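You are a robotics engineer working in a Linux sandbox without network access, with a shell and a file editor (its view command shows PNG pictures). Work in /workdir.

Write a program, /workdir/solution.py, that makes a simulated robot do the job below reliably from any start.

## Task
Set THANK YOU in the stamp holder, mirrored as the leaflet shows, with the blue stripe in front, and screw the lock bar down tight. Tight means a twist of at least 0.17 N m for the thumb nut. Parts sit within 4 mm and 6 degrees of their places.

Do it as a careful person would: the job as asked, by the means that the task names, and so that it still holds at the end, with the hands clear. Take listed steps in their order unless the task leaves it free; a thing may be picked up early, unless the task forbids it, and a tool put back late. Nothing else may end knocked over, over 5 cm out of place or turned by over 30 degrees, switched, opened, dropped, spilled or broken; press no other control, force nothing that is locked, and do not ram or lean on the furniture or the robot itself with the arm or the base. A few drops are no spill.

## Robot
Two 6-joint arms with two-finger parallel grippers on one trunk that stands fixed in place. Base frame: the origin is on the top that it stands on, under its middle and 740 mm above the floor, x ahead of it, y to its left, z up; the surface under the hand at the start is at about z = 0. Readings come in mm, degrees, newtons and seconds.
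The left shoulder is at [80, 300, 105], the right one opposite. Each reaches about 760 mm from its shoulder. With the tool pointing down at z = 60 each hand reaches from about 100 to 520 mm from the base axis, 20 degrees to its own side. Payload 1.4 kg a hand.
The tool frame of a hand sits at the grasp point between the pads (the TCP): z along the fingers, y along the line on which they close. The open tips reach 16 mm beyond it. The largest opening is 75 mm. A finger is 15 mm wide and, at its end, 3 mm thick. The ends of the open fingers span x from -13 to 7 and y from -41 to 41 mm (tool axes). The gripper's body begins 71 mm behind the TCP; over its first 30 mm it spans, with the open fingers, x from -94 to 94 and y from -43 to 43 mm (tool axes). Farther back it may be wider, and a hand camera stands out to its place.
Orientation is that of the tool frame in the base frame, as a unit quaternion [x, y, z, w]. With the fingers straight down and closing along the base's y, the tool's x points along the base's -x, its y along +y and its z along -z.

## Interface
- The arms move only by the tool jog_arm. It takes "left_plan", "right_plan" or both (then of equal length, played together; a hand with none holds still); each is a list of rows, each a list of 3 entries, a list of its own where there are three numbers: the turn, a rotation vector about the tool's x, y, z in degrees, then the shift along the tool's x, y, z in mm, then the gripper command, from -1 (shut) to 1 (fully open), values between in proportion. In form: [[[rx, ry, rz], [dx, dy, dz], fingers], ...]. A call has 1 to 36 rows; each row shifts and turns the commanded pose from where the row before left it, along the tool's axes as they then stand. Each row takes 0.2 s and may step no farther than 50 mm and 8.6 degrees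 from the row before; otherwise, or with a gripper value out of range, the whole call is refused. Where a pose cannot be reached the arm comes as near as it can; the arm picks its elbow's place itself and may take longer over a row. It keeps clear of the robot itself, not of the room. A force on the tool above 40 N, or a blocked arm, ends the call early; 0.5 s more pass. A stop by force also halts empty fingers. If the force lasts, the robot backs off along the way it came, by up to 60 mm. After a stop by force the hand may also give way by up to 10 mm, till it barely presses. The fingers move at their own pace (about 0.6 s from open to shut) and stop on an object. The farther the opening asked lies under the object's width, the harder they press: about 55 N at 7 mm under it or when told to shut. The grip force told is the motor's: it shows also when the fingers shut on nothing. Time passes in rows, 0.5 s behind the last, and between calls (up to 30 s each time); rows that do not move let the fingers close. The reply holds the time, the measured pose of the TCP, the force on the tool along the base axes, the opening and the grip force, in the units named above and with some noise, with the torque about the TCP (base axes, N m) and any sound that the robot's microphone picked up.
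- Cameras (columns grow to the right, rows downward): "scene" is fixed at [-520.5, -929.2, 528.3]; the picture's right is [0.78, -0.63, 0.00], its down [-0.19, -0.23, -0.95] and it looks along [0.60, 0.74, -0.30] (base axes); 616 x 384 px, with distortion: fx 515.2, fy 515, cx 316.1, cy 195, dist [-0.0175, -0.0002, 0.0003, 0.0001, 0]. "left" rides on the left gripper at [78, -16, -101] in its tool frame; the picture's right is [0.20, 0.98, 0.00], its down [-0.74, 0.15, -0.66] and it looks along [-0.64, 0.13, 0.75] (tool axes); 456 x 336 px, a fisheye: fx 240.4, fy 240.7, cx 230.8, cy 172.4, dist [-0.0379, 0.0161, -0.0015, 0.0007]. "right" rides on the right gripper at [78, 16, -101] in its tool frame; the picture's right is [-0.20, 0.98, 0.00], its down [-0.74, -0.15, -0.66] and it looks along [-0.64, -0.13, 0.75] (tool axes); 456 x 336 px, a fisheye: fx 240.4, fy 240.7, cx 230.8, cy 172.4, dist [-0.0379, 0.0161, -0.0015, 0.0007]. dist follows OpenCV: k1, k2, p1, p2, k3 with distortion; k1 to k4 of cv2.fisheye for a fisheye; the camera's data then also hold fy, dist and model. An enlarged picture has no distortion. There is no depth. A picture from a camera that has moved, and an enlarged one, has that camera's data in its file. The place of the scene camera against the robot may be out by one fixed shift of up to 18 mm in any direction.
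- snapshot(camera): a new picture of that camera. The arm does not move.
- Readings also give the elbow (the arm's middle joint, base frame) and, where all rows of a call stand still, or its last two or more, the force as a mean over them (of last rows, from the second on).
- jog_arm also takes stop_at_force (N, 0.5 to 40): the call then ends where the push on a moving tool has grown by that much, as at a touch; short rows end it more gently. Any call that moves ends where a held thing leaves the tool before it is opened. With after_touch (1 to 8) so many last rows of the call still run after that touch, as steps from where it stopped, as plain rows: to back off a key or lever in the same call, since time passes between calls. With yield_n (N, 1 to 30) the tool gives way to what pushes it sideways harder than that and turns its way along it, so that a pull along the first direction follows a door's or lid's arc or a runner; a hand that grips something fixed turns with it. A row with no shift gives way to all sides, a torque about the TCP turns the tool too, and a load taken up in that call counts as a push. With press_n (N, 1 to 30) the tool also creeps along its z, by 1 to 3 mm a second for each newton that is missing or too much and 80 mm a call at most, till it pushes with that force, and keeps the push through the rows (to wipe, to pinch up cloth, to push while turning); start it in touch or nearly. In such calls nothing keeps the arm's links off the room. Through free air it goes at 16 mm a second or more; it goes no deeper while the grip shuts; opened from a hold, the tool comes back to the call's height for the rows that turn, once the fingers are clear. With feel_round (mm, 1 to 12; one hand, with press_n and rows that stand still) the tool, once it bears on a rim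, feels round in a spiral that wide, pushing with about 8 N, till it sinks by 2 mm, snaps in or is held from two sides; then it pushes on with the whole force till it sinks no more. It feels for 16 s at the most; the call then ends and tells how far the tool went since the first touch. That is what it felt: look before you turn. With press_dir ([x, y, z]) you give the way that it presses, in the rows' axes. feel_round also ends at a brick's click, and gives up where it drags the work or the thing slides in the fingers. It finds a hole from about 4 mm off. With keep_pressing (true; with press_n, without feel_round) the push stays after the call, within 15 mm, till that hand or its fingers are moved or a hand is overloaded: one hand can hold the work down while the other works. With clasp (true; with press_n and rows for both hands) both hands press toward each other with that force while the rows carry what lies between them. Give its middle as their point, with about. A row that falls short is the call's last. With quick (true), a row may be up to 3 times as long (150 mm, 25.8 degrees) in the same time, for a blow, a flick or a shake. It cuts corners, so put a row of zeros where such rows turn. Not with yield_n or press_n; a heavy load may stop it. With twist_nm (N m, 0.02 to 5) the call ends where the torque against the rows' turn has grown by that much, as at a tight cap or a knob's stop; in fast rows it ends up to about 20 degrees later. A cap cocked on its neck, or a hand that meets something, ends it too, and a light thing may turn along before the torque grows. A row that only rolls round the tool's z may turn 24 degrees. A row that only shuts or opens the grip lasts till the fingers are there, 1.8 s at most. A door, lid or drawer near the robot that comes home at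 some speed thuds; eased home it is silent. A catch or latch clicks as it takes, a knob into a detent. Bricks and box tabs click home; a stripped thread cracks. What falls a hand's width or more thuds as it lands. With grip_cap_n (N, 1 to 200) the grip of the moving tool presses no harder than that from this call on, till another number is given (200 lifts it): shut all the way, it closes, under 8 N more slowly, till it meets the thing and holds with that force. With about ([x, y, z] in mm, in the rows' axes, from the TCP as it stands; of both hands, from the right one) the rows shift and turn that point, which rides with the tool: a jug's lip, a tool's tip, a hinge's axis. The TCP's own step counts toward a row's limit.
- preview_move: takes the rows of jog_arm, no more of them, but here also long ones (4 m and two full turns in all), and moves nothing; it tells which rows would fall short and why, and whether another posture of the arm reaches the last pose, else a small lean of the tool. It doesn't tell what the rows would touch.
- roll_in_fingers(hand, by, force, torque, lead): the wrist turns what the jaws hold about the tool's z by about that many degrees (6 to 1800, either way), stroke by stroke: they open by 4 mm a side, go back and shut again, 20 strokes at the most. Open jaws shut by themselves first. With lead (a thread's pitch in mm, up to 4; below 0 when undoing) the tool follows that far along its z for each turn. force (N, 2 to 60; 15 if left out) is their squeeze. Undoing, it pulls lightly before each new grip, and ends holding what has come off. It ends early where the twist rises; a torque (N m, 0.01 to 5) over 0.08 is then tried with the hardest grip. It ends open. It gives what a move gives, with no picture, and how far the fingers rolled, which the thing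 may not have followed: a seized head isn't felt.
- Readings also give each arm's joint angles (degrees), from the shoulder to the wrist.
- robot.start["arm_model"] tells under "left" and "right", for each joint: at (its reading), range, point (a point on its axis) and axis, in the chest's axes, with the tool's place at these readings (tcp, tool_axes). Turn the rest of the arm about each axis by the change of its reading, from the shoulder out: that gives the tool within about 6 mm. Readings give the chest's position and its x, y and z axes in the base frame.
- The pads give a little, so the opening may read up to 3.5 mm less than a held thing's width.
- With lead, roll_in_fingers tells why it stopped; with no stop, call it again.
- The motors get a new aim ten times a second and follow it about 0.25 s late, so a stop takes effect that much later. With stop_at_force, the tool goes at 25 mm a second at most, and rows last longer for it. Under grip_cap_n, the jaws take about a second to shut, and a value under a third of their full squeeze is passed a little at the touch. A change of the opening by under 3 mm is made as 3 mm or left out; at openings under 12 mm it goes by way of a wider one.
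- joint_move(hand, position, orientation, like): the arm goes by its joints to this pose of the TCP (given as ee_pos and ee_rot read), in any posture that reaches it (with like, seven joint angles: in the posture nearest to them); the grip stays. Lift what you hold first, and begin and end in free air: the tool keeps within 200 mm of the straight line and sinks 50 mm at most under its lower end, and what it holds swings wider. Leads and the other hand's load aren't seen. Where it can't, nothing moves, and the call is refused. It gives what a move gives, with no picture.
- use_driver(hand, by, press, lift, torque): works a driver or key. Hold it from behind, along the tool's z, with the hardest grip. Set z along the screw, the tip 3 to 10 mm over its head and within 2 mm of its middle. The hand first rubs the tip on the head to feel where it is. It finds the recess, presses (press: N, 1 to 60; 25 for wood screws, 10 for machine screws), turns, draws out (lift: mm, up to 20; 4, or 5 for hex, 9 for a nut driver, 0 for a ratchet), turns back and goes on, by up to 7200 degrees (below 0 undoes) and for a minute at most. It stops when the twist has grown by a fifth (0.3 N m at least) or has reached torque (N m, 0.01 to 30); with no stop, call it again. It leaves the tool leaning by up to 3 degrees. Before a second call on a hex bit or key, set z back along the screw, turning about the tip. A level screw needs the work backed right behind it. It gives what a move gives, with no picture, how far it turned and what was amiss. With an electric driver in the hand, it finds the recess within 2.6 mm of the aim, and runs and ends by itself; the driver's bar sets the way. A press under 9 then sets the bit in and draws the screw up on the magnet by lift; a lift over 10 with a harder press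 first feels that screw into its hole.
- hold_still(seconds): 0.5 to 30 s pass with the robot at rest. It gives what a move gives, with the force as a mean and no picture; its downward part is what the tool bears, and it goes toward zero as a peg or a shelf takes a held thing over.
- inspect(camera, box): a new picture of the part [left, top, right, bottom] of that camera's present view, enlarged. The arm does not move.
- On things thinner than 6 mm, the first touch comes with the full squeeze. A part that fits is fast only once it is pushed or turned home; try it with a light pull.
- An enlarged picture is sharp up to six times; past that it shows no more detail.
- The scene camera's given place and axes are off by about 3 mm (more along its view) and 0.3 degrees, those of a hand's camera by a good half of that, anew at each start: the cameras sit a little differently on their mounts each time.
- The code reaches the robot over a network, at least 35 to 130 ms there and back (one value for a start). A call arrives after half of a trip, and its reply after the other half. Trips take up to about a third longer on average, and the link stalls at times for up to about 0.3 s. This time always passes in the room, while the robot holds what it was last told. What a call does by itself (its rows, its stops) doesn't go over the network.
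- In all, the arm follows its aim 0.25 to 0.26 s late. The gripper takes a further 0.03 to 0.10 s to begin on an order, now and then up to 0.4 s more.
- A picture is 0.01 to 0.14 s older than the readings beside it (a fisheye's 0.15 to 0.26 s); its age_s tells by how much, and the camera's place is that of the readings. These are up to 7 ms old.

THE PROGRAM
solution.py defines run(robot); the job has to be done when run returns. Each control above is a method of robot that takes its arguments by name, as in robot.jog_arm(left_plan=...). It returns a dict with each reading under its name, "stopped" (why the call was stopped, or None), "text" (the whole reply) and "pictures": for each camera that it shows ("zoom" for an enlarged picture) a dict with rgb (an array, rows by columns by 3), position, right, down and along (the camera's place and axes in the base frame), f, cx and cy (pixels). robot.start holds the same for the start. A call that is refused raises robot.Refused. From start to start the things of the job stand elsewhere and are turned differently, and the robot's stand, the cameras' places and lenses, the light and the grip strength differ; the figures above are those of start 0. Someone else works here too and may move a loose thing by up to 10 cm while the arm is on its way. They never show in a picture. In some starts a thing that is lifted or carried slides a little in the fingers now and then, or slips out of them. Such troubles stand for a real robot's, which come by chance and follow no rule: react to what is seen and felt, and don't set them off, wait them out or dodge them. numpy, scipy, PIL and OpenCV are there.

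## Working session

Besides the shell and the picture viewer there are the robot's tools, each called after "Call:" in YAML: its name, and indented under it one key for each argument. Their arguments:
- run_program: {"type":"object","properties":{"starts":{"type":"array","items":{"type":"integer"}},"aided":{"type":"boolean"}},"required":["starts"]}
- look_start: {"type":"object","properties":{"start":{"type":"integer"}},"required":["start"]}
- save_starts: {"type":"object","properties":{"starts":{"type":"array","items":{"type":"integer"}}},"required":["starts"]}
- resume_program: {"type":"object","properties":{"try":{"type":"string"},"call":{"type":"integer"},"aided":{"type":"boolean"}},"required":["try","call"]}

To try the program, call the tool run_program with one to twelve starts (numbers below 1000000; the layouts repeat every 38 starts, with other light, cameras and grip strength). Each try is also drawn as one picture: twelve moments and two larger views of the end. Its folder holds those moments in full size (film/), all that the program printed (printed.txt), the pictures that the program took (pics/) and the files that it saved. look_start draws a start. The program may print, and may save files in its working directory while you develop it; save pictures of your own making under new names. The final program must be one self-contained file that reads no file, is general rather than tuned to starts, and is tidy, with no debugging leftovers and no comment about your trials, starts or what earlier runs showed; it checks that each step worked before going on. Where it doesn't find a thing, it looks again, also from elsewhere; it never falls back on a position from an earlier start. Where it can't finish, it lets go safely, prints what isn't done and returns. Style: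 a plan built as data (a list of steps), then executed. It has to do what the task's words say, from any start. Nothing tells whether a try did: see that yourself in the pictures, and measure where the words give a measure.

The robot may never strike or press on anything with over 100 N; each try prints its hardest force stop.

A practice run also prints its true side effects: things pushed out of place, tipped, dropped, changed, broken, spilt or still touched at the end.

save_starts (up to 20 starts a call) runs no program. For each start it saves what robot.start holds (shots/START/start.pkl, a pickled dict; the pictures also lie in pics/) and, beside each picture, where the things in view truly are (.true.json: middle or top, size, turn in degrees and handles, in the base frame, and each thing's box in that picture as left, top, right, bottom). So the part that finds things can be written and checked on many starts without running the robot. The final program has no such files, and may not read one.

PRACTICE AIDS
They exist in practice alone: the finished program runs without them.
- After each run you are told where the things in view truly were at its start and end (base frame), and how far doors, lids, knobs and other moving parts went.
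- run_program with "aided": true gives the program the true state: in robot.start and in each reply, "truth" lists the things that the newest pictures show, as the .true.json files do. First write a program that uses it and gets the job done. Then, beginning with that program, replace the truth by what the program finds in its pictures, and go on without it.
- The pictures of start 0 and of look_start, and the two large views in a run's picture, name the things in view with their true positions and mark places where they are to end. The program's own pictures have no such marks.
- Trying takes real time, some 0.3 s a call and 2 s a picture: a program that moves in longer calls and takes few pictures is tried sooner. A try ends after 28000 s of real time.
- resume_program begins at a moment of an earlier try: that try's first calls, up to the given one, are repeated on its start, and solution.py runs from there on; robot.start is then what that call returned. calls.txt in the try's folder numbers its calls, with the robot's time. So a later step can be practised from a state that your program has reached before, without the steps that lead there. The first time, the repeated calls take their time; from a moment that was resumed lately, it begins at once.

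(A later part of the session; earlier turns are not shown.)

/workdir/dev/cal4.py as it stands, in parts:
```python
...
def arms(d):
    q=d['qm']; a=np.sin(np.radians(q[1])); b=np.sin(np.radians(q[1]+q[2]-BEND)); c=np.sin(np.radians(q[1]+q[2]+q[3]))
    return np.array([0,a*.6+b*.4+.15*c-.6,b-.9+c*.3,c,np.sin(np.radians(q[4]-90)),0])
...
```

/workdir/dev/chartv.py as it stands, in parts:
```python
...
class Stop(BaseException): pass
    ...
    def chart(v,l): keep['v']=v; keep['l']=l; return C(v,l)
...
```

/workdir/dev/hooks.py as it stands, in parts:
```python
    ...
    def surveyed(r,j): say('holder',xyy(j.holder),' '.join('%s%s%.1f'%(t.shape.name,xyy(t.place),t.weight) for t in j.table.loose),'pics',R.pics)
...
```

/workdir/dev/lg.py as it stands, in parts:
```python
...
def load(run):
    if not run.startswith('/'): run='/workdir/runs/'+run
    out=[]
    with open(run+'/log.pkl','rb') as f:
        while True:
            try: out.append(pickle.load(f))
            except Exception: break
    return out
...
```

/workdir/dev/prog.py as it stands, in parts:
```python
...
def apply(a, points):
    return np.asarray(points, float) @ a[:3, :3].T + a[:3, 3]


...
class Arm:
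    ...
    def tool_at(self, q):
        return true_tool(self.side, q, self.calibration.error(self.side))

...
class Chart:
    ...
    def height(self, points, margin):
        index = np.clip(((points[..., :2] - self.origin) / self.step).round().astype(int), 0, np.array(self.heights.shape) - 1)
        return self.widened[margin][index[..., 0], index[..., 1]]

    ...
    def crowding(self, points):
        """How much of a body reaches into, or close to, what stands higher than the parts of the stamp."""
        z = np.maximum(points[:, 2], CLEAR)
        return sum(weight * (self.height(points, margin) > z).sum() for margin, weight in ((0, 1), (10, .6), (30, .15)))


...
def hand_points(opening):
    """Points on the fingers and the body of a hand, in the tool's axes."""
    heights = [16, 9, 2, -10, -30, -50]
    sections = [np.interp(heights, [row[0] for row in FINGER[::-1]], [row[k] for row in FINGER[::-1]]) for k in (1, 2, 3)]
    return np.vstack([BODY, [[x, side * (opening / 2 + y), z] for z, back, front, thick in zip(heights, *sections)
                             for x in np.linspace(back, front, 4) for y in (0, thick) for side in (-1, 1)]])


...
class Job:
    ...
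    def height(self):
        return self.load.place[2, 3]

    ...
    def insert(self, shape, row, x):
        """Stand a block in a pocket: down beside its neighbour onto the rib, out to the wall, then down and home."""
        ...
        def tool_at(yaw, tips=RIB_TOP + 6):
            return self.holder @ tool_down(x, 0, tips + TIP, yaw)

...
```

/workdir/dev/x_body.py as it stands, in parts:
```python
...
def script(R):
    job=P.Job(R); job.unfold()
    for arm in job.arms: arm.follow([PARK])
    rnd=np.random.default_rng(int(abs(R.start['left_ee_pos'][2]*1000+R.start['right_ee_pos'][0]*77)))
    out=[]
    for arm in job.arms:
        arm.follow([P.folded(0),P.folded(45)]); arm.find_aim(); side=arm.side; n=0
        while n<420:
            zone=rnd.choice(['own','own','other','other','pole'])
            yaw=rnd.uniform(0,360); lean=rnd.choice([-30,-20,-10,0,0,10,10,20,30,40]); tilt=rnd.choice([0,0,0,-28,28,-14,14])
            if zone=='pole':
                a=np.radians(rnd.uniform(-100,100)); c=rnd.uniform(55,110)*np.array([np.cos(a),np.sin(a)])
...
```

View /tmp/a.png

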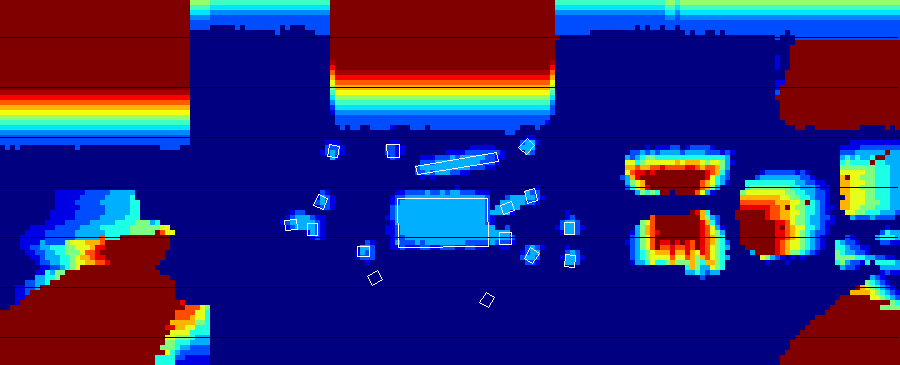

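```bash
cd /workdir && cat dev/chartv.py dev/lg.py dev/exact.py; python - <<'E'
import json,glob
for f in sorted(glob.glob('shots/14/pics/*scene*.true.json')):
    d=json.load(open(f))
    for t in (d if isinstance(d,list) else d.get('things',d)):
        print({k:v for k,v in t.items() if k not in('box','handles')})
E
```

```text
import sys; sys.path.insert(0,'/workdir/dev')
from lg import *; from rep import dec
import prog as P, pickle
class Stop(BaseException): pass
def surveyed(run):
    """replays the survey; zooms are taken from the log in order, whatever is asked"""
    L=load(run)
    class F:
        class Refused(Exception): pass
        start=dec(L[0][2]); n=0
        def __getattr__(s,name):
            def f(**k):
                if name=='inspect':
                    c=[i for i in range(s.n+1,s.n+9) if all(L[j][0]=='inspect' for j in range(s.n+1,i+1))]
                    c=[i for i in range(s.n-8,s.n+9) if i>0 and L[i][0]=='inspect' and all(L[j][0]=='inspect' for j in range(min(i,s.n+1),max(i,s.n+1)))]
                    if not c: raise Stop()
                    i=min(c,key=lambda i:abs(np.array(L[i][1]['box'])-k['box']).sum()); return dec(L[i][2])
                s.n+=1
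                while L[s.n][0]=='inspect': s.n+=1
                assert L[s.n][0]==name,(s.n,name,L[s.n][0])
                return dec(L[s.n][2])
            return f
    R=F(); j=P.Job(R); z=P.Arm.zoom
    def zoom(a,p):
        try: return z(a,p)
        except Stop: return None
    P.Arm.zoom=zoom; C=P.Chart; keep={}
    def chart(v,l): keep['v']=v; keep['l']=l; return C(v,l)
    P.Chart=chart; j.unfold(); j.survey(); P.Chart=C; P.Arm.zoom=z
    return j,keep['v'],keep['l']
def draw(j,ch=None,k=5):
    h=(ch or j.table.chart).heights
    im=cv2.applyColorMap(np.clip(h/200*255,0,255).astype(np.uint8),cv2.COLORMAP_JET)
    im=cv2.resize(im,None,fx=k,fy=k,interpolation=cv2.INTER_NEAREST)
    px=lambda p:tuple((((p[:2]-P.Chart.origin)/10+.5)*k).astype(int)[::-1].tolist())
    for t in j.table.loose+[P.Thing(P.HOLDER,j.holder)]:
        cv2.polylines(im,[np.array([px(p) for p in P.bounds(t.shape,t.place)[[0,2,6,4]]])],True,(255,255,255),1)
    for x in range(0,700,100): cv2.line(im,px(np.array([x,-900])),px(np.array([x,900])),(0,0,0),1)
    return np.ascontiguousarray(im[::-1,::-1][int(12*k):-int(10*k)])
if __name__=='__main__':
    cv2.imwrite('/tmp/a.png',np.vstack([draw(surveyed(r)[0]) for r in sys.argv[1:]]))
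import pickle,cv2,numpy as np,glob
def load(run):
    if not run.startswith('/'): run='/workdir/runs/'+run
    out=[]
    with open(run+'/log.pkl','rb') as f:
        while True:
            try: out.append(pickle.load(f))
            except Exception: break
    return out
def pic(r,cam=None):
    p=r['pictures']; c=cam or list(p)[0]
    return dict(p[c],rgb=cv2.imdecode(p[c]['rgb'],1))
"""exact replay of a logged run: job,R,P=replay('037_start18',140) stops before call 140 (R.n=139, R.stop=None lets it go on)"""
import sys,glob,io,contextlib,importlib; sys.path[:0]=['/workdir/dev','/workdir/dev/versions']
from lg import *
np.set_printoptions(precision=2,suppress=True,linewidth=200); cv2.setNumThreads(1)
class Stop(BaseException): pass
class Fake:
    class Refused(Exception): pass
    def __init__(s,run,stop): s.run,s.L,s.stop,s.n,s.clock,s.pics,s.truth=run,load(run),stop,0,0,0,[]; s.files=dict(zip([i for i,l in enumerate(s.L) if i and l[2].get('pictures')],sorted([f for f in glob.glob('/workdir/runs/%s/pics/*.png'%run) if '/000_' not in f],key=lambda f:int(f.split('/')[-1].split('_')[0])))); s.start=s.reply(0); s.off=0
    def reply(s,i):
        r=dict(s.L[i][2])
        if r.get('pictures'):
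            ps={}
            for c,p in r['pictures'].items():
                fs=[s.files[i]] if i in s.files else glob.glob('/workdir/runs/%s/pics/000_%s.png'%(s.run,c))
                rgb=cv2.imread(fs[0])[...,::-1].copy() if fs else None; j=cv2.imdecode(p['rgb'],1)
                if rgb is None or rgb.shape!=j.shape or abs(rgb.astype(int)-j).mean()>4: rgb=j; s.lossy=i
                ps[c]=dict(p,rgb=rgb)
            r['pictures']=ps
        return r
    def __getattr__(s,name):
        if name=='lossy': return None
        def f(**k):
            if s.stop and s.n+1>=s.stop: raise Stop()
            short=lambda n,k:n=='jog_arm' and len(k.get('left_plan') or k.get('right_plan'))==1
            if short(name,k) and not short(*s.L[s.n+1][:2]): return s.last
            if short(*s.L[s.n+1][:2]) and not short(name,k): s.n+=1
            s.n+=1; assert s.L[s.n][0]==name,(s.n,name,s.L[s.n][0])
            if name=='inspect' and k['box']!=s.L[s.n][1]['box']: s.off+=1
            r=s.reply(s.n); s.clock=r.get('clock',s.clock); s.truth=r.get('truth') or []
            if name in('jog_arm','joint_move'): s.last=r
            return r
        return f
def replay(run,stop,version=None,quiet=True,patch=None):
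    P=importlib.import_module(version or 'v'+run[:3]); R=Fake(run,stop); J={}
    init=P.Job.__init__
    def init2(j,r): init(j,r); J['j']=j
    P.Job.__init__=init2
    if patch: patch(P,R)
    with contextlib.suppress(Stop), contextlib.redirect_stdout(io.StringIO() if quiet else sys.stdout): P.run(R)
    P.Job.__init__=init; R.stop=None
    return J['j'],R,P
def overlay(P,view,place,shape,col=(0,255,0),im=None,k=2):
    if im is None: im=cv2.resize(np.ascontiguousarray(view.picture['rgb'][...,::-1]),None,fx=k,fy=k,interpolation=cv2.INTER_CUBIC)
    for p in view.pixels(P.apply(place,shape.edges(P.inv(place)[:3,3])[:,:3])): cv2.circle(im,tuple(((p+.5)*k*8).astype(int).tolist()),10,col,-1,cv2.LINE_AA,3)
    return im

def at(run,i,P=None):
    """job and view for picture i, from the state logged with it (or state.pkl)"""
    P=P or importlib.import_module('prog'); R=Fake(run,None); j=P.Job(R); st=R.L[i][3]; cam=R.L[i][1]['camera']; arm=j.arms[cam=='right']; j.arm=arm
    shapes=dict(P.BLOCKS,bar=P.BAR,nut=P.NUT); shapes['fallen block']=P.FALLEN_BLOCKS[0]; shapes['fallen nut']=P.NUT_ON_RIM; shapes['fallen bar']=P.BAR_ON_SIDE
    if st:
        j.calibration.mean,j.calibration.cov=st['mean'].copy(),st['cov'].astype(float); arm.aim=st['aim'][cam]
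        j.table.fitted=[P.Thing(shapes[n],p) for n,p in st['fitted']]; j.table.loose=[P.Thing(shapes[n],p) for n,p in st['loose'] if n in shapes]
    else: j.calibration.mean,j.calibration.cov,_=pickle.load(open('/workdir/runs/%s/state.pkl'%run,'rb'))
    k=max(k for k in range(i) if cam+'_gripper_width' in R.L[k][2]); moved=j.calibration.moved; j.calibration.moved=lambda *a:None
    arm.read(R.L[k][2]); v=arm.view_of(list(R.reply(i)['pictures'].values())[0]); j.calibration.moved=moved; R.n=i-1
    j.eyes.has_holder=True
    return j,arm,v,R,P
{'name': 'stamp holder', 'centre': [236.0, 10.0, 21.0], 'size': [180.0, 97.0, 42.0], 'yaw': -90.0, 'tilt': 0, 'foot_top_z': [0.0, 42.0]}
{'name': 'letter t block', 'centre': [267.0, -121.0, 17.0], 'size': [20.0, 24.0, 33.0], 'yaw': -160.0, 'tilt': 0, 'foot_top_z': [0.0, 33.0]}
{'name': 'letter h block', 'centre': [126.0, 139.0, 17.0], 'size': [20.0, 24.0, 33.0], 'yaw': -150.0, 'tilt': 0, 'foot_top_z': [0.0, 33.0]}
{'name': 'letter a block', 'centre': [290.0, -169.0, 17.0], 'size': [20.0, 24.0, 33.0], 'yaw': 106.0, 'tilt': 0, 'foot_top_z': [0.0, 33.0]}
{'name': 'letter n block', 'centre': [278.0, 248.0, 17.0], 'size': [20.0, 24.0, 33.0], 'yaw': 66.0, 'tilt': 0, 'foot_top_z': [0.0, 33.0]}
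{'name': 'letter k block', 'centre': [235.0, 308.0, 17.0], 'size': [20.0, 24.0, 33.0], 'yaw': -176.0, 'tilt': 0, 'foot_top_z': [0.0, 33.0]}
{'name': 'heart block', 'centre': [381.0, 227.0, 17.0], 'size': [20.0, 24.0, 33.0], 'yaw': -96.0, 'tilt': 0, 'foot_top_z': [0.0, 33.0]}
{'name': 'letter y block', 'centre': [389.0, -161.0, 17.0], 'size': [20.0, 24.0, 33.0], 'yaw': -135.0, 'tilt': 0, 'foot_top_z': [0.0, 33.0]}
{'name': 'letter o block', 'centre': [83.0, -77.0, 17.0], 'size': [20.0, 24.0, 33.0], 'yaw': -123.0, 'tilt': 0, 'foot_top_z': [0.0, 33.0]}
{'name': 'letter u block', 'centre': [179.0, 163.0, 17.0], 'size': [20.0, 24.0, 33.0], 'yaw': 0.0, 'tilt': 0, 'foot_top_z': [0.0, 33.0]}
{'name': 'heart block', 'centre': [172.0, -168.0, 17.0], 'size': [20.0, 24.0, 33.0], 'yaw': -123.0, 'tilt': 0, 'foot_top_z': [0.0, 33.0]}
{'name': 'lock bar', 'centre': [355.0, -20.0, 6.0], 'size': [164.0, 18.0, 12.0], 'yaw': -81.0, 'tilt': 0, 'foot_top_z': [0.0, 12.0]}
{'name': 'thumb nut', 'centre': [381.0, 108.0, 7.0], 'size': [25.0, 25.0, 13.0], 'yaw': 144.0, 'tilt': 0, 'foot_top_z': [0.0, 13.0]}
{'name': 'thumb nut', 'centre': [206.0, -115.0, 7.0], 'size': [25.0, 25.0, 13.0], 'yaw': 63.0, 'tilt': 0, 'foot_top_z': [0.0, 13.0]}
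{'name': 'lantern post', 'centre': [335.0, -383.0, 80.0], 'size': [18.0, 18.0, 149.0], 'yaw': 90.0, 'tilt': 0, 'foot_top_z': [5.0, 154.0]}
{'name': 'lantern post', 'centre': [335.0, -431.0, 80.0], 'size': [18.0, 18.0, 149.0], 'yaw': 90.0, 'tilt': 0, 'foot_top_z': [5.0, 154.0]}
```

```bash
cd /workdir && cat > /tmp/t.py <<'E'
import sys; sys.path.insert(0,'/workdir/dev')
from lg import *; import prog as P, chartv
np.set_printoptions(precision=1,suppress=True,linewidth=200)
L=load('039_start14')
for i in range(148,162):
    n,a,r,s=L[i]
    t=r.get('text','')
    print(i,n,{k:(len(v) if isinstance(v,list) else v) for k,v in a.items()}, np.delete(r['left_joint angles'],2) if 'left_joint angles' in r else '', r.get('left_ee_pos'), r.get('stopped'))
    if 'leant' in t or 'preview' in n: print('    ',t[:400].replace('\n',' | '))
E
python /tmp/t.py; ls runs/039_start14 runs/039_start14/film | head -40
```

```text
148 inspect {'camera': 'right', 'box': 4}  None None
149 joint_move {'hand': 'right', 'position': 3, 'orientation': 4} [-80.8  25.2  54.   85.4  90.8  -0.2] [119.1, 678.2, 205.1] None
150 preview_move {'right_plan': 30}  None None
     every row is in reach
151 jog_arm {'right_plan': 36} [-80.8  25.2  54.   85.4  90.8  -0.2] [119.2, 678.3, 204.9] None
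152 jog_arm {'right_plan': 4} [-80.7  25.2  54.   85.4  90.7  -0.2] [119.2, 678.3, 204.9] None
153 jog_arm {'right_plan': 1} [-80.7  25.2  54.   85.4  90.7  -0.2] [119.2, 678.3, 204.9] None
154 joint_move {'hand': 'left', 'position': 3, 'orientation': 4} [-81.   25.2  54.   85.4  90.9  -0.2] [117.6, 678.9, 205.2] None
155 preview_move {'left_plan': 31}  None None
     every row is in reach
156 jog_arm {'left_plan': 36} [ 59.1  45.6  41.6  84.6  81.9 -87.8] [325.7, -104.7, 119.2] None
157 jog_arm {'left_plan': 5} [ 66.5  46.4  40.1  83.4  81.2 -93.2] [275.1, -149.1, 121.6] None
     clock: 186.2 | left_ee_pos: [275.1, -149.1, 121.6] | left_ee_rot: [0.979, 0.169, -0.054, 0.103] | left_force: [1.1, -0.8, 1.1] | left_ft_torque: [-0.07, -0.03, 0.01] | left_gripper_width: 40.0 | left_grasp_force: 0.0 | left_joint angles: [66.5, 46.4, 0.0, 40.1, 83.4, 81.2, -93.2] | left_elbow: [144.0, 106.0, 286.9] | right_ee_pos: [122.1, -675.1, 205.1] | right_ee_rot: [0.642, 0.755, -0.089, 0.099] | right_force: [0.3,
158 inspect {'camera': 'left', 'box': 4}  None None
159 jog_arm {'left_plan': 9} [ 66.6  42.7  49.5  71.6  81.2 -91.1] [280.8, -166.0, 114.9] None
     clock: 189.2 | left_ee_pos: [280.8, -166.0, 114.9] | left_ee_rot: [0.971, 0.18, -0.045, 0.154] | left_force: [1.2, -0.8, 2.9] | left_ft_torque: [-0.17, -0.06, 0.0] | left_gripper_width: 37.0 | left_grasp_force: 0.1 | left_joint angles: [66.6, 42.7, 0.0, 49.5, 71.6, 81.2, -91.1] | left_elbow: [139.1, 117.1, 298.9] | right_ee_pos: [122.1, -675.1, 205.2] | right_ee_rot: [0.642, 0.755, -0.089, 0.099] | right_force: [-0.2, 
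160 inspect {'camera': 'left', 'box': 4}  None None
161 preview_move {'left_plan': 2}  None None
     every row is in reach
runs/039_start14:
calls.txt
film
film.png
log.pkl
out.txt
pics
printed.txt
solution.py

runs/039_start14/film:
00_0s.png
01_24s.png
02_51s.png
03_74s.png
04_100s.png
05_125s.png
06_174s.png
07_226s.png
08_288s.png
09_372s.png
10_465s.png
11_579s.png
```

```bash
cd /workdir && cat > /tmp/t.py <<'E'
import sys; sys.path.insert(0,'/workdir/dev')
from lg import *; import prog as P, chartv, re
np.set_printoptions(precision=1,suppress=True,linewidth=200)
L=load('039_start14')
for i in range(150,200):
    n,a,r,s=L[i]
    t=r.get('text','')
    extra=[l for l in t.split('\n') if not re.match(r'(clock|left_|right_|chest)',l)]
    if extra and n!='inspect': print(i,n,extra)
j,v,l=chartv.surveyed('039_start14')
arm=j.arms[0]
q0=np.delete(L[154][2]['left_joint angles'],2); q1=np.delete(L[157][2]['left_joint angles'],2)
pts=P.hand_points(40)
for s in np.linspace(0,1,17):
    q=q0+(q1-q0)*s
    T=arm.tool_at(q); p=P.apply(T,pts)
    k=p[:,0].argmax()
    h=j.table.chart.height(p,0)
    print(round(s,2),q,T[:3,3],'maxx',p[k],'crowd',j.table.chart.crowding(p), 'depth',(h-p[:,2]).max().round())
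E
python /tmp/t.py
python - <<'E'
import cv2,numpy as np
ims=[cv2.imread('/workdir/runs/039_start14/film/'+f) for f in ('06_174s.png','07_226s.png')]
cv2.imwrite('/tmp/a.png',np.hstack(ims)); print(ims[0].shape)
E
```

```text
150 preview_move ['every row is in reach']
151 jog_arm ["right joints allow a turn about the tool's z of: [120.0, -120.0]"]
152 jog_arm ["right joints allow a turn about the tool's z of: [120.0, -120.0]"]
153 jog_arm ["right joints allow a turn about the tool's z of: [120.0, -120.0]"]
155 preview_move ['every row is in reach']
156 jog_arm ["left joints allow a turn about the tool's z of: [20.0, 0.0]"]
157 jog_arm ["left joints allow a turn about the tool's z of: [20.0, 0.0]", 'the left forearm leant on something, up to 6 N']
159 jog_arm ["left joints allow a turn about the tool's z of: [20.0, -30.0]", 'the left forearm leant on something, up to 14 N']
161 preview_move ['every row is in reach']
162 jog_arm ["left joints allow a turn about the tool's z of: [20.0, -40.0]", 'the left forearm leant on something, up to 20 N']
163 jog_arm ["left joints allow a turn about the tool's z of: [20.0, -50.0]", 'the left forearm leant on something, up to 17 N', 'stops so far: 1, the hardest at 83 N', 'stopped in row 14 (left hand): the force on the tool passed its limit at 83 N (the readings are from after the stop); the commanded pose is now the measured one']
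164 hold_still ['stops so far: 1, the hardest at 83 N']
165 joint_move ['stops so far: 1, the hardest at 83 N']
166 jog_arm ["left joints allow a turn about the tool's z of: [20.0, -30.0]", 'stops so far: 1, the hardest at 83 N']
167 joint_move ['stops so far: 1, the hardest at 83 N']
168 preview_move ['every row is in reach']
169 jog_arm ["left joints allow a turn about the tool's z of: [120.0, -120.0]", 'stops so far: 1, the hardest at 83 N']
170 jog_arm ["left joints allow a turn about the tool's z of: [120.0, -120.0]", 'stops so far: 1, the hardest at 83 N']
171 joint_move ['stops so far: 1, the hardest at 83 N']
172 preview_move ['every row is in reach']
173 jog_arm ["right joints allow a turn about the tool's z of: [100.0, -150.0]", 'stops so far: 2, the hardest at 83 N', 'stopped in row 25 (right hand): the force on the tool passed its limit at 46 N (the readings are from after the stop); the commanded pose is now the measured one']
174 hold_still ['stops so far: 2, the hardest at 83 N']
175 joint_move ['stops so far: 2, the hardest at 83 N']
176 preview_move ['every row is in reach']
177 jog_arm ["right joints allow a turn about the tool's z of: [100.0, -140.0]", 'stops so far: 2, the hardest at 83 N']
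180 snapshot ['taken']
185 joint_move ['stops so far: 2, the hardest at 83 N']
186 preview_move ['every row is in reach']
187 jog_arm ["right joints allow a turn about the tool's z of: [120.0, -120.0]", 'stops so far: 2, the hardest at 83 N']
188 jog_arm ["right joints allow a turn about the tool's z of: [120.0, -120.0]", 'stops so far: 2, the hardest at 83 N']
189 snapshot ['taken']
194 joint_move ['stops so far: 2, the hardest at 83 N']
195 preview_move ['every row is in reach']
196 jog_arm ["right joints allow a turn about the tool's z of: [50.0, -190.0]", 'stops so far: 2, the hardest at 83 N']
197 jog_arm ["right joints allow a turn about the tool's z of: [50.0, -190.0]", 'stops so far: 2, the hardest at 83 N']
198 snapshot ['taken']
0.0 [-81.   25.2  54.   85.4  90.9  -0.2] [122.7 666.2 207.5] maxx [178.2 735.6 298. ] crowd 221.45 depth 110.0
0.06 [-71.8  26.5  53.1  85.3  90.3  -6. ] [179.8 657.7 203.5] maxx [252.5 709.9 293.3] crowd 150.2 depth 87.0
0.12 [-62.6  27.8  52.3  85.2  89.7 -11.8] [235.8 640.5 199.3] maxx [320.6 671.6 288.4] crowd 39.05 depth 51.0
0.19 [-53.3  29.2  51.4  85.   89.1 -17.6] [289.6 614.7 194.9] maxx [380.5 622.1 283.1] crowd 15.25 depth 55.0
0.25 [-44.1  30.5  50.5  84.9  88.5 -23.4] [340.  580.6 190.2] maxx [430.3 563.3 277.5] crowd 1.0499999999999998 depth -39.0
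0.31 [-34.9  31.8  49.7  84.8  87.9 -29.3] [385.5 538.3 185.2] maxx [468.7 497.3 271.6] crowd 0.0 depth -115.0
0.38 [-25.7  33.1  48.8  84.7  87.3 -35.1] [424.8 488.5 179.9] maxx [509.1 519.2 269.5] crowd 0.15 depth -42.0
0.44 [-16.5  34.5  47.9  84.5  86.7 -40.9] [456.7 432.  174.3] maxx [546.2 438.9 263.9] crowd 0.0 depth -156.0
0.5 [ -7.2  35.8  47.   84.4  86.1 -46.7] [480.  369.8 168.4] maxx [568.1 352.4 257.9] crowd 0.0 depth -150.0
0.56 [  2.   37.1  46.2  84.3  85.4 -52.5] [493.4 303.2 162.3] maxx [573.8 262.8 251.7] crowd 0.3 depth -89.0
0.62 [ 11.2  38.5  45.3  84.2  84.8 -58.3] [496.2 233.7 155.8] maxx [562.9 173.3 245.1] crowd 22.1 depth 12.0
0.69 [ 20.4  39.8  44.4  84.   84.2 -64.1] [487.5 163.1 149.1] maxx [535.9  87.  238.3] crowd 59.3 depth 24.0
0.75 [ 29.6  41.1  43.6  83.9  83.6 -70. ] [467.1  93.1 142.1] maxx [525.  189.7 200.5] crowd 17.099999999999998 depth -5.0
0.81 [ 38.8  42.4  42.7  83.8  83.  -75.8] [434.7  26.  134.9] maxx [515.3 104.3 193.7] crowd 0.8999999999999999 depth -19.0
0.88 [ 48.1  43.8  41.8  83.7  82.4 -81.6] [390.8 -36.3 127.6] maxx [490.7  33.4 264.4] crowd 0.0 depth -64.0
0.94 [ 57.3  45.1  41.   83.5  81.8 -87.4] [335.9 -91.5 120.1] maxx [449.8 -49.4 257.1] crowd 0.0 depth -99.0
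1.0 [ 66.5  46.4  40.1  83.4  81.2 -93.2] [ 271.2 -137.7  112.5] maxx [ 391.8 -125.5  249.8] crowd 0.0 depth -33.0
(400, 640, 3)
```

View /tmp/a.png

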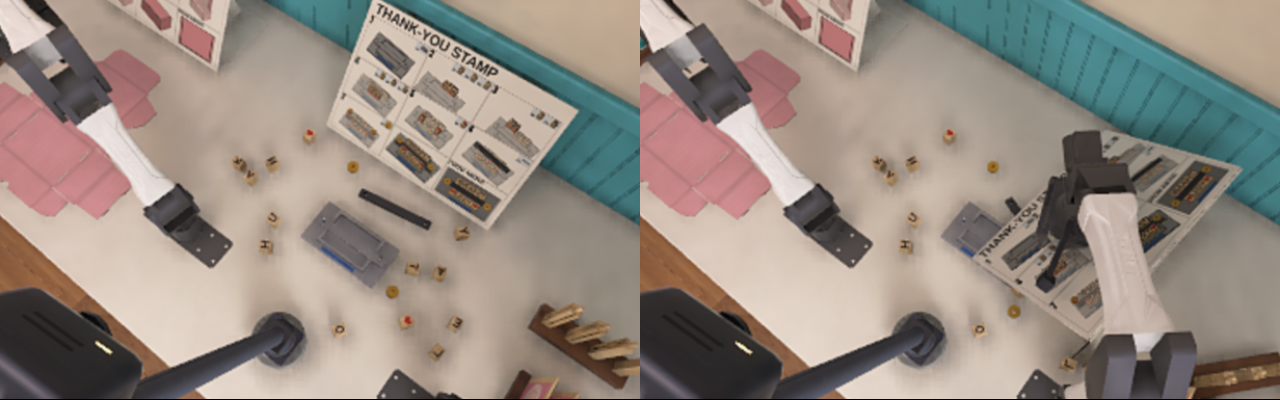

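```bash
cd /workdir && cat > /tmp/t.py <<'E'
import sys,glob,re,json,collections; sys.path.insert(0,'/workdir/dev')
from lg import *
seen=collections.Counter()
for run in sorted(glob.glob('runs/03[789]_*')):
    L=load(run.split('/')[1])
    out=[]
    for i,l in enumerate(L):
        t=l[2].get('text','') if isinstance(l[2],dict) else ''
        for line in t.split('\n'):
            if re.match(r'(clock|left_|right_|chest|left joints|right joints|stops so far|every row|taken|row \d)',line) or l[0] in('inspect','preview_move') or i==0: continue
            seen[re.sub(r'-?[\d.]+','#',line)[:150]]+=1
            if 'leant' in line or 'stopped' in line: out.append((i,line[:90]))
    if out: print(run,out[:8])
for k,v in seen.most_common(): print(v,k)
tops=collections.defaultdict(list)
for f in glob.glob('shots/*/pics/*.true.json'):
    d=json.load(open(f))
    for t in (d if isinstance(d,list) else d.get('things',d)):
        if 'foot_top_z' in t: tops[t['name']].append((t['foot_top_z'][1],*t['centre'][:2]))
for k,v in tops.items():
    v=np.array(v); print(k,v.min(0),v.max(0))
E
python /tmp/t.py
```

```text
runs/037_start2 [(234, 'stopped in row 11 (left hand): the force on the tool passed its limit at 40 N (the reading'), (671, 'stopped in row 15 (left hand): the force on the tool passed its limit at 40 N (the reading')]
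runs/037_start26 [(860, 'stopped in row 7 (right hand): the held thing left the tool; the commanded pose is now the')]
runs/037_start31 [(663, 'stopped in row 7 (right hand): the held thing left the tool; the commanded pose is now the'), (684, 'stopped in row 8 (right hand): the held thing left the tool; the commanded pose is now the')]
runs/038_start18 [(638, 'stopped in row 7 (right hand): the held thing left the tool; the commanded pose is now the')]
runs/039_start1 [(352, 'stopped in row 11 (left hand): the held thing left the tool; the commanded pose is now the')]
runs/039_start10 [(425, 'stopped in row 9 (right hand): the held thing left the tool; the commanded pose is now the')]
runs/039_start14 [(157, 'the left forearm leant on something, up to 6 N'), (159, 'the left forearm leant on something, up to 14 N'), (162, 'the left forearm leant on something, up to 20 N'), (163, 'the left forearm leant on something, up to 17 N'), (163, 'stopped in row 14 (left hand): the force on the tool passed its limit at 83 N (the reading'), (173, 'stopped in row 25 (right hand): the force on the tool passed its limit at 46 N (the readin'), (241, 'stopped in row 25 (right hand): the force on the tool passed its limit at 46 N (the readin'), (245, 'stopped in row 10 (right hand): the arm was blocked (hand on something outside); the comma')]
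runs/039_start5 [(572, 'stopped in row 1 (right hand): the arm was blocked; the commanded pose is now the measured')]
runs/039_start7 [(333, 'stopped in row 1 (right hand): the force on the tool passed its limit at 40 N (the reading'), (532, 'the right forearm leant on something, up to 22 N'), (532, 'stopped in row 4 (right hand): the arm was blocked; the commanded pose is now the measured'), (582, 'stopped in row 7 (right hand): the held thing left the tool; the commanded pose is now the')]
6 stopped in row # (right hand): the held thing left the tool; the commanded pose is now the measured one
4 heard: thud
4 the left forearm leant on something, up to # N
3 stopped in row # (left hand): the force on the tool passed its limit at # N (the readings are from after the stop); the commanded pose is now the meas
3 stopped in row # (right hand): the force on the tool passed its limit at # N (the readings are from after the stop); the commanded pose is now the mea
2 stopped in row # (right hand): the arm was blocked; the commanded pose is now the measured one
1 left hand out of reach, approached as far as the arm can: row # (row #: the arm would meet the robot's body; short by # mm and # degrees)
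1 stopped in row # (left hand): the held thing left the tool; the commanded pose is now the measured one
1 right hand out of reach, approached as far as the arm can: row # (row #: the arm can't take that pose from this posture; short by # mm and # degrees)
1 stopped in row # (right hand): the arm was blocked (hand on something outside); the commanded pose is now the measured one
1 the right forearm leant on something, up to # N
stamp holder [ 42. 227. -54.] [ 42. 368. 482.]
letter t block [  33.    0. -326.] [ 33. 499. 424.]
letter h block [  33.  107. -150.] [ 33. 458. 669.]
letter a block [  33.   88. -353.] [ 33. 527. 226.]
letter n block [  33.   78. -184.] [ 33. 466. 701.]
letter k block [  33.   55. -186.] [ 33. 499. 655.]
heart block [  33.    1. -217.] [ 33. 497. 678.]
letter y block [  33.  102. -327.] [ 33. 510. 342.]
letter o block [  33.   43. -335.] [ 33. 506. 476.]
letter u block [  33.   91. -201.] [ 33. 484. 625.]
lock bar [  12.  355. -139.] [ 12. 480. 445.]
thumb nut [  13.   25. -352.] [ 13. 556. 368.]
lantern post [ 154.  335. -481.] [155. 435. -77.]
letter e block [  33.  225. -295.] [  33.  325. -195.]
letter v block [ 33. 225. 215.] [ 33. 325. 715.]
```

```bash
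cd /workdir && cat > /tmp/t.py <<'E'
import sys; sys.path.insert(0,'/workdir/dev')
from lg import *; import prog as P, re
np.set_printoptions(precision=1,suppress=True,linewidth=200)
for run,a,b in (('039_start5',566,577),('039_start7',328,336),('039_start7',526,536),('037_start2',231,236),('037_start2',668,673)):
    L=load(run); print(run)
    for i in range(a,b):
        n,k,r,s=L[i]
        t=r.get('text','')
        extra=[l[:110] for l in t.split('\n') if not re.match(r'(clock|left|right|chest|stops so|every)',l)]
        side='left' if 'left' in str(k)[:30] else 'right'
        print(' ',i,n,side,{x:(len(v) if isinstance(v,list) else v) for x,v in k.items() if x not in('camera','hand','box')},r.get('clock'),r.get(side+'_ee_pos'),r.get(side+'_gripper_width'),r.get(side+'_force'),extra if n!='inspect' else '')
E
python /tmp/t.py; cat dev/hooks.py | head -120; cat dev/x_fall2.py
```

```text
039_start5
  566 hold_still right {'seconds': 0.5} 905.1 [465.4, -3.1, 24.9] 31.1 [0.3, 0.1, -0.2] []
  567 jog_arm right {'right_plan': 11} 907.8 [467.8, -2.4, 60.6] 31.1 [2.8, 2.2, 0.3] []
  568 jog_arm right {'right_plan': 7} 910.1 [466.4, -3.2, 65.8] 34.0 [3.1, 1.4, 0.6] []
  569 joint_move right {'position': 3, 'orientation': 4} 910.9 [470.1, -2.6, 70.6] 34.0 [-0.2, -0.1, -0.7] []
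  570 preview_move right {'right_plan': 31} None None None None []
  571 jog_arm right {'right_plan': 5} 912.6 [471.9, -6.5, 83.1] 34.0 [-3.6, -1.4, -0.9] []
  572 jog_arm right {'right_plan': 1} 913.9 [474.6, -5.5, 97.0] 34.0 [-3.1, -1.6, -2.0] ['stopped in row 1 (right hand): the arm was blocked; the commanded pose is now the measured one']
  573 hold_still right {'seconds': 0.5} 914.9 [472.1, -6.8, 94.8] 34.0 [-2.2, -2.0, -1.0] []
  574 joint_move right {'position': 3, 'orientation': 4} 915.9 [468.9, -8.2, 91.5] 34.0 [-1.9, -0.7, -0.7] []
  575 preview_move right {'right_plan': 31} None None None None []
  576 jog_arm right {'right_plan': 32} 923.0 [467.7, 3.2, 81.2] 34.0 [-0.2, -0.9, -0.6] []
039_start7
  328 inspect right {} None None None None 
  329 jog_arm right {'right_plan': 5} 530.1 [232.4, -52.9, 44.3] 33.4 [0.7, 1.0, 0.3] []
  330 inspect right {} None None None None 
  331 preview_move right {'right_plan': 2} None None None None []
  332 jog_arm right {'right_plan': 29} 536.9 [231.7, -51.9, 21.2] 33.4 [0.5, 0.2, -0.3] []
  333 jog_arm right {'right_plan': 2, 'grip_cap_n': 200} 537.8 [232.2, -51.8, 21.9] 15.2 [0.5, 0.5, -0.1] ['stopped in row 1 (right hand): the force on the tool passed its limit at 40 N (the readings are from after the']
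  334 hold_still right {'seconds': 0.5} 539.0 [232.2, -51.8, 21.9] 15.2 [0.1, 0.3, -0.4] []
  335 jog_arm right {'right_plan': 2} 540.6 [232.3, -52.0, 21.9] 24.2 [0.2, 0.1, -0.4] []
039_start7
  526 jog_arm right {'right_plan': 7} 851.3 [364.4, -152.1, 82.5] 34.8 [0.7, -0.8, -0.2] []
  527 joint_move right {'position': 3, 'orientation': 4} 852.2 [364.7, -152.7, 82.3] 34.8 [0.3, 1.2, -0.1] []
  528 preview_move right {'right_plan': 31} None None None None []
  529 jog_arm right {'right_plan': 8} 854.6 [365.5, -152.8, 83.2] 40.7 [-0.9, -0.2, -0.6] []
  530 inspect right {} None None None None 
  531 inspect right {} None None None None 
  532 jog_arm right {'right_plan': 5} 857.0 [367.0, -153.9, 58.4] 35.6 [-1.2, 0.0, 0.0] ['the right forearm leant on something, up to 22 N', 'stopped in row 4 (right hand): the arm was blocked; the commanded pose is now the measured one']
  533 hold_still right {'seconds': 0.5} 858.1 [367.0, -153.9, 58.5] 35.6 [-0.7, 0.4, -0.4] []
  534 joint_move right {'position': 3, 'orientation': 4} 858.9 [367.0, -153.7, 58.5] 35.6 [0.0, 0.6, -0.7] []
  535 jog_arm right {'right_plan': 7} 861.0 [367.8, -152.7, 82.5] 35.6 [1.0, 0.1, 0.3] []
037_start2
  231 inspect left {} None None None None 
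  232 inspect left {} None None None None 
  233 jog_arm left {'left_plan': 9} 320.5 [365.1, 349.3, 46.6] 23.1 [0.9, 0.5, -0.2] []
  234 jog_arm left {'left_plan': 23} 323.1 [362.4, 347.8, 32.4] 23.1 [0.6, -0.3, 0.2] ['stopped in row 11 (left hand): the force on the tool passed its limit at 40 N (the readings are from after the']
  235 hold_still right {'seconds': 0.5} 324.1 [122.0, -675.7, 202.4] 37.1 [0.0, -0.6, -0.9] []
037_start2
  668 inspect left {} None None None None 
  669 inspect left {} None None None None 
  670 jog_arm left {'left_plan': 8} 1112.7 [357.3, 192.2, 46.5] 19.0 [0.2, 0.9, -0.9] []
  671 jog_arm left {'left_plan': 23} 1116.1 [358.9, 192.7, 31.9] 19.0 [0.9, -1.0, 1.2] ['stopped in row 15 (left hand): the force on the tool passed its limit at 40 N (the readings are from after the']
  672 hold_still right {'seconds': 0.5} 1117.2 [124.5, -676.7, 205.3] 37.1 [0.4, 0.4, 0.6] []
import numpy as np, functools
def install(P,R):
    J={}
    def wrap(cls,name,before=None,after=None):
        f=getattr(cls,name)
        def g(*a,**k):
            if before: before(*a,**k)
            r=f(*a,**k)
            if after: after(r,*a,**k)
            return r
        setattr(cls,name,g)
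    say=lambda *a:print('%4d %4.0f'%(R.n,R.clock),*a)
    xyy=lambda p:'(%.0f %.0f %.0f)'%(p[0,3],p[1,3],P.yaw_of(p))
    wrap(P.Job,'__init__',None,lambda r,j,*a:J.update(j=j))
    co=P.carry_out
    def carry_out(job,title,*a):
        say('=====',title); return co(job,title,*a)
    P.carry_out=carry_out
    def tr(name):
        H=[t for t in R.truth if 'holder' in t['name']]
        if not H: return ''
        H=P.flat(*H[0]['centre'][:2],H[0]['yaw'])@P.shift(y=3.5); o=[]
        for t in R.truth:
            if 'yaw' not in t or 'centre' not in t: continue
            n=t['name'].replace('letter ','').replace(' block','').replace('lock ','').replace('thumb ','')
            p=P.inv(H)@P.flat(*t['centre'][:2],t['yaw'],t['centre'][2])
            if n.lower()==name.lower() and abs(p[0,3])<100 and abs(p[1,3])<60: o.append('%s[%.0f %.0f %.0f y%.0f t%.0f]'%(n,*p[:3,3],P.yaw_of(p),t['tilt']))
        return 'TRUE '+' '.join(o)
    J['tr']=tr
    def surveyed(r,j): say('holder',xyy(j.holder),' '.join('%s%s%.1f'%(t.shape.name,xyy(t.place),t.weight) for t in j.table.loose),'pics',R.pics)
    wrap(P.Job,'survey',None,surveyed)
    def planned(m,pl,thing,*a):
        g=m.grasp; t=g.pose@P.tool_down(0,0,0,0)
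        say('move',thing.shape.name,g.arm.name,'turn %.0f lean %.0f'%(P.yaw_of(t),P.tilt_of(t)*np.sign(np.cos(np.radians(P.yaw_of(t)))*g.pose[0,2]+np.sin(np.radians(P.yaw_of(t)))*g.pose[1,2]+1e-9)),'sway %.0f'%P.to_vector(P.inv(g.pose)@g.reach)[0],xyy(m.source),'->',xyy(m.target),'effort %.1f'%m.effort,'last' if m.last else 'DETOUR')
    wrap(P.Planner,'next_move',None,planned); wrap(P.Planner,'aside',None,planned)
    wrap(P.Job,'approach',None,lambda r,j,t,m:r or say('NOT THERE',t.shape.name))
    wrap(P.Job,'take',None,lambda r,j,s,m:say(' took w%.1f'%j.arm.width,P.to_vector(m.grasp.pose@j.load.held)))
    fs=P.fit_shape
    def fit_shape(view,shape,guess,*a,**k):
        s=fs(view,shape,guess,*a,**k); J['fit']=(s,P.to_vector(P.inv(guess)@s.pose)); return s
    P.fit_shape=fit_shape
    last=lambda:'%.2f %.2f s%.1f %s'%(J['fit'][0].score,J['fit'][0].shown,J['fit'][0].surprise,J['fit'][1])
    wrap(P.Load,'look',None,lambda r,l:say('  load',last(),P.to_vector(P.inv(l.taken)@l.held)))
    wrap(P.Eyes,'see_holder',None,lambda r,*a,**k:say('  holder',last(),'' if r else 'UNSEEN'))
    wrap(P.Eyes,'find_holder',None,lambda r,e,a,*b:r and say('  find_holder',a.name,last(),xyy(e.calibration.holder)))
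    wrap(P.Eyes,'measure',None,lambda r,*a,**k:say('  measure',last()))
    def eased(r,arm,*a,**k):
        j=J['j']
        if j.load: say('  at',P.to_vector(P.inv(j.holder)@j.load.place) if P.apart(j.holder,j.load.place)<100 else j.load.place[:3,3])
    wrap(P.Arm,'ease',None,eased)
    wrap(P.Eyes,'see_blocks',None,lambda r,e,a,bs,*c:say(' blocks',' '.join('%s %.1f%s %s'%(b.shape.name,b.place[0,3],'' if b in r else ' UNSEEN',tr(b.shape.name)[5:]) for b in bs)))
    wrap(P.Job,'bar_is_down',None,lambda r,j:say(' bar down',r,tr('bar'))); wrap(P.Job,'work_down',None,lambda r,j,x:say(' worked',x,tr('bar')))
    wrap(P.Job,'rub',None,lambda r,j,*a:say('  rubbed tcp z %.1f'%j.arm.tool[2,3],tr(j.load.shape.name if j.load else 'bar')))
    wrap(P.Eyes,'see_part',None,lambda r,e,a,s,*b:say('  part',type(s).__name__,last(),r,tr('nut')))
    wrap(P.Arm,'passable',None,lambda r,a,p:r==len(p) or say('  blocked',r,len(p)))
    wrap(P.Job,'best_stroke',None,lambda r,*a:say(' stroke',r[0].name,r[1:]))
    wrap(P.Job,'twist',None,lambda r,j,a,n,*b:say('  twist tz %.2f z %.1f to %d'%(r,n.place[2,3],b[1])))
    wrap(P.Job,'recover',lambda j:say('RECOVER'))
    def fallen(r,v,*a):
        for sh,si in r: say('  fallen',sh.name,'%.0f'%sh.high[2],xyy(P.standing(v.camera(),sh,si)),'%.2f %.2f'%(si.score,si.shown),'z%.1f'%(v.camera()@si.pose)[2,3])
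    wrap(P,'fallen_blocks_in',None,fallen); wrap(P,'any_nuts_in',None,lambda r,*a:fallen([f for f in r if f[0] is not P.NUT],*a))
    wrap(P.Job,'search',lambda j,s,p:say('SEARCH',s.name,p))
    wrap(P.Job,'set_down',None,lambda r,j,p:say(' set down',xyy(p),'tilt %.0f'%P.tilt_of(p)))
    wrap(P.Arm,'can_jiggle',None,lambda r,a,t:r or say('  CRAMPED'))
    wrap(P.Arm,'slide',None,lambda r,a,*t,**k:say('  slid',a.miss(t[-1])))
    import pickle
    def dump(r,j): pickle.dump((j.calibration.mean,j.calibration.cov,j.table.chart.heights),open('state.pkl','wb'))
    wrap(P.Job,'calibrate',None,dump)
    R.J=J
    return J
"""dev: lets the bar and each nut fall after the first lift(s), to practise finding and righting them"""
import numpy as np,contextlib,os,re
import prog as P
def script(R):
    job=P.Job(R); left={'bar':1,'nut':2}; rng=np.random.default_rng(int(re.search(r'start(\d+)',os.getcwd())[1]))
    rise=P.Job.rise
    def show(name):
        print('TRUTH',[(t['name'],np.round(t['centre']),round(t.get('yaw',0)),round(t.get('tilt',0))) for t in R.truth if name in t['name'] and 'centre' in t])
    def rise2(j,arm):
        rise(j,arm)
        if j.load and left.get(j.load.shape.name,0)>0:
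            name=j.load.shape.name; left[name]-=1; R.J['last']=name
            t=arm.tool
            vs=[(50,0,0),(-50,0,0)] if name=='bar' else [(0,65,0),(0,-60,0),(0,75,0),(55,0,0),(-55,0,0),(0,-75,0)]
            for k in rng.permutation(len(vs)):
                v=vs[k]; q=arm.joints_for(P.shift(z=rng.uniform(10,40))@t@P.from_vector(np.r_[v,0,0,0]))
                if P.joint_room(q)>2 and P.gap_to_robot(arm.side,q)>15 and P.apply(arm.tool_at(q),P.BODY)[:,2].min()>55: break
            else: return
            with contextlib.suppress(P.Trouble): arm.follow([q])
            print('DROPPING',name,v,j.load.place[:3,3])
            arm.grip(60); arm.follow([arm.joints_near(P.shift(z=30)@t)]); arm.grip(0); show(name)
    P.Job.rise=rise2
    lo=P.Eyes.look_over
    def look_over(e,*a,**k):
        r=lo(e,*a,**k)
        if 'last' in R.J and (job.left_at is not None or any(isinstance(t.shape,P.Fallen) for t in r) or not r): show(R.J['last'])
        return r
    P.Eyes.look_over=look_over
    for step in P.PLAN[:4]+P.PLAN[15:19]+P.PLAN[-1:]:
        P.carry_out(job,*step)
    print('finished')
```

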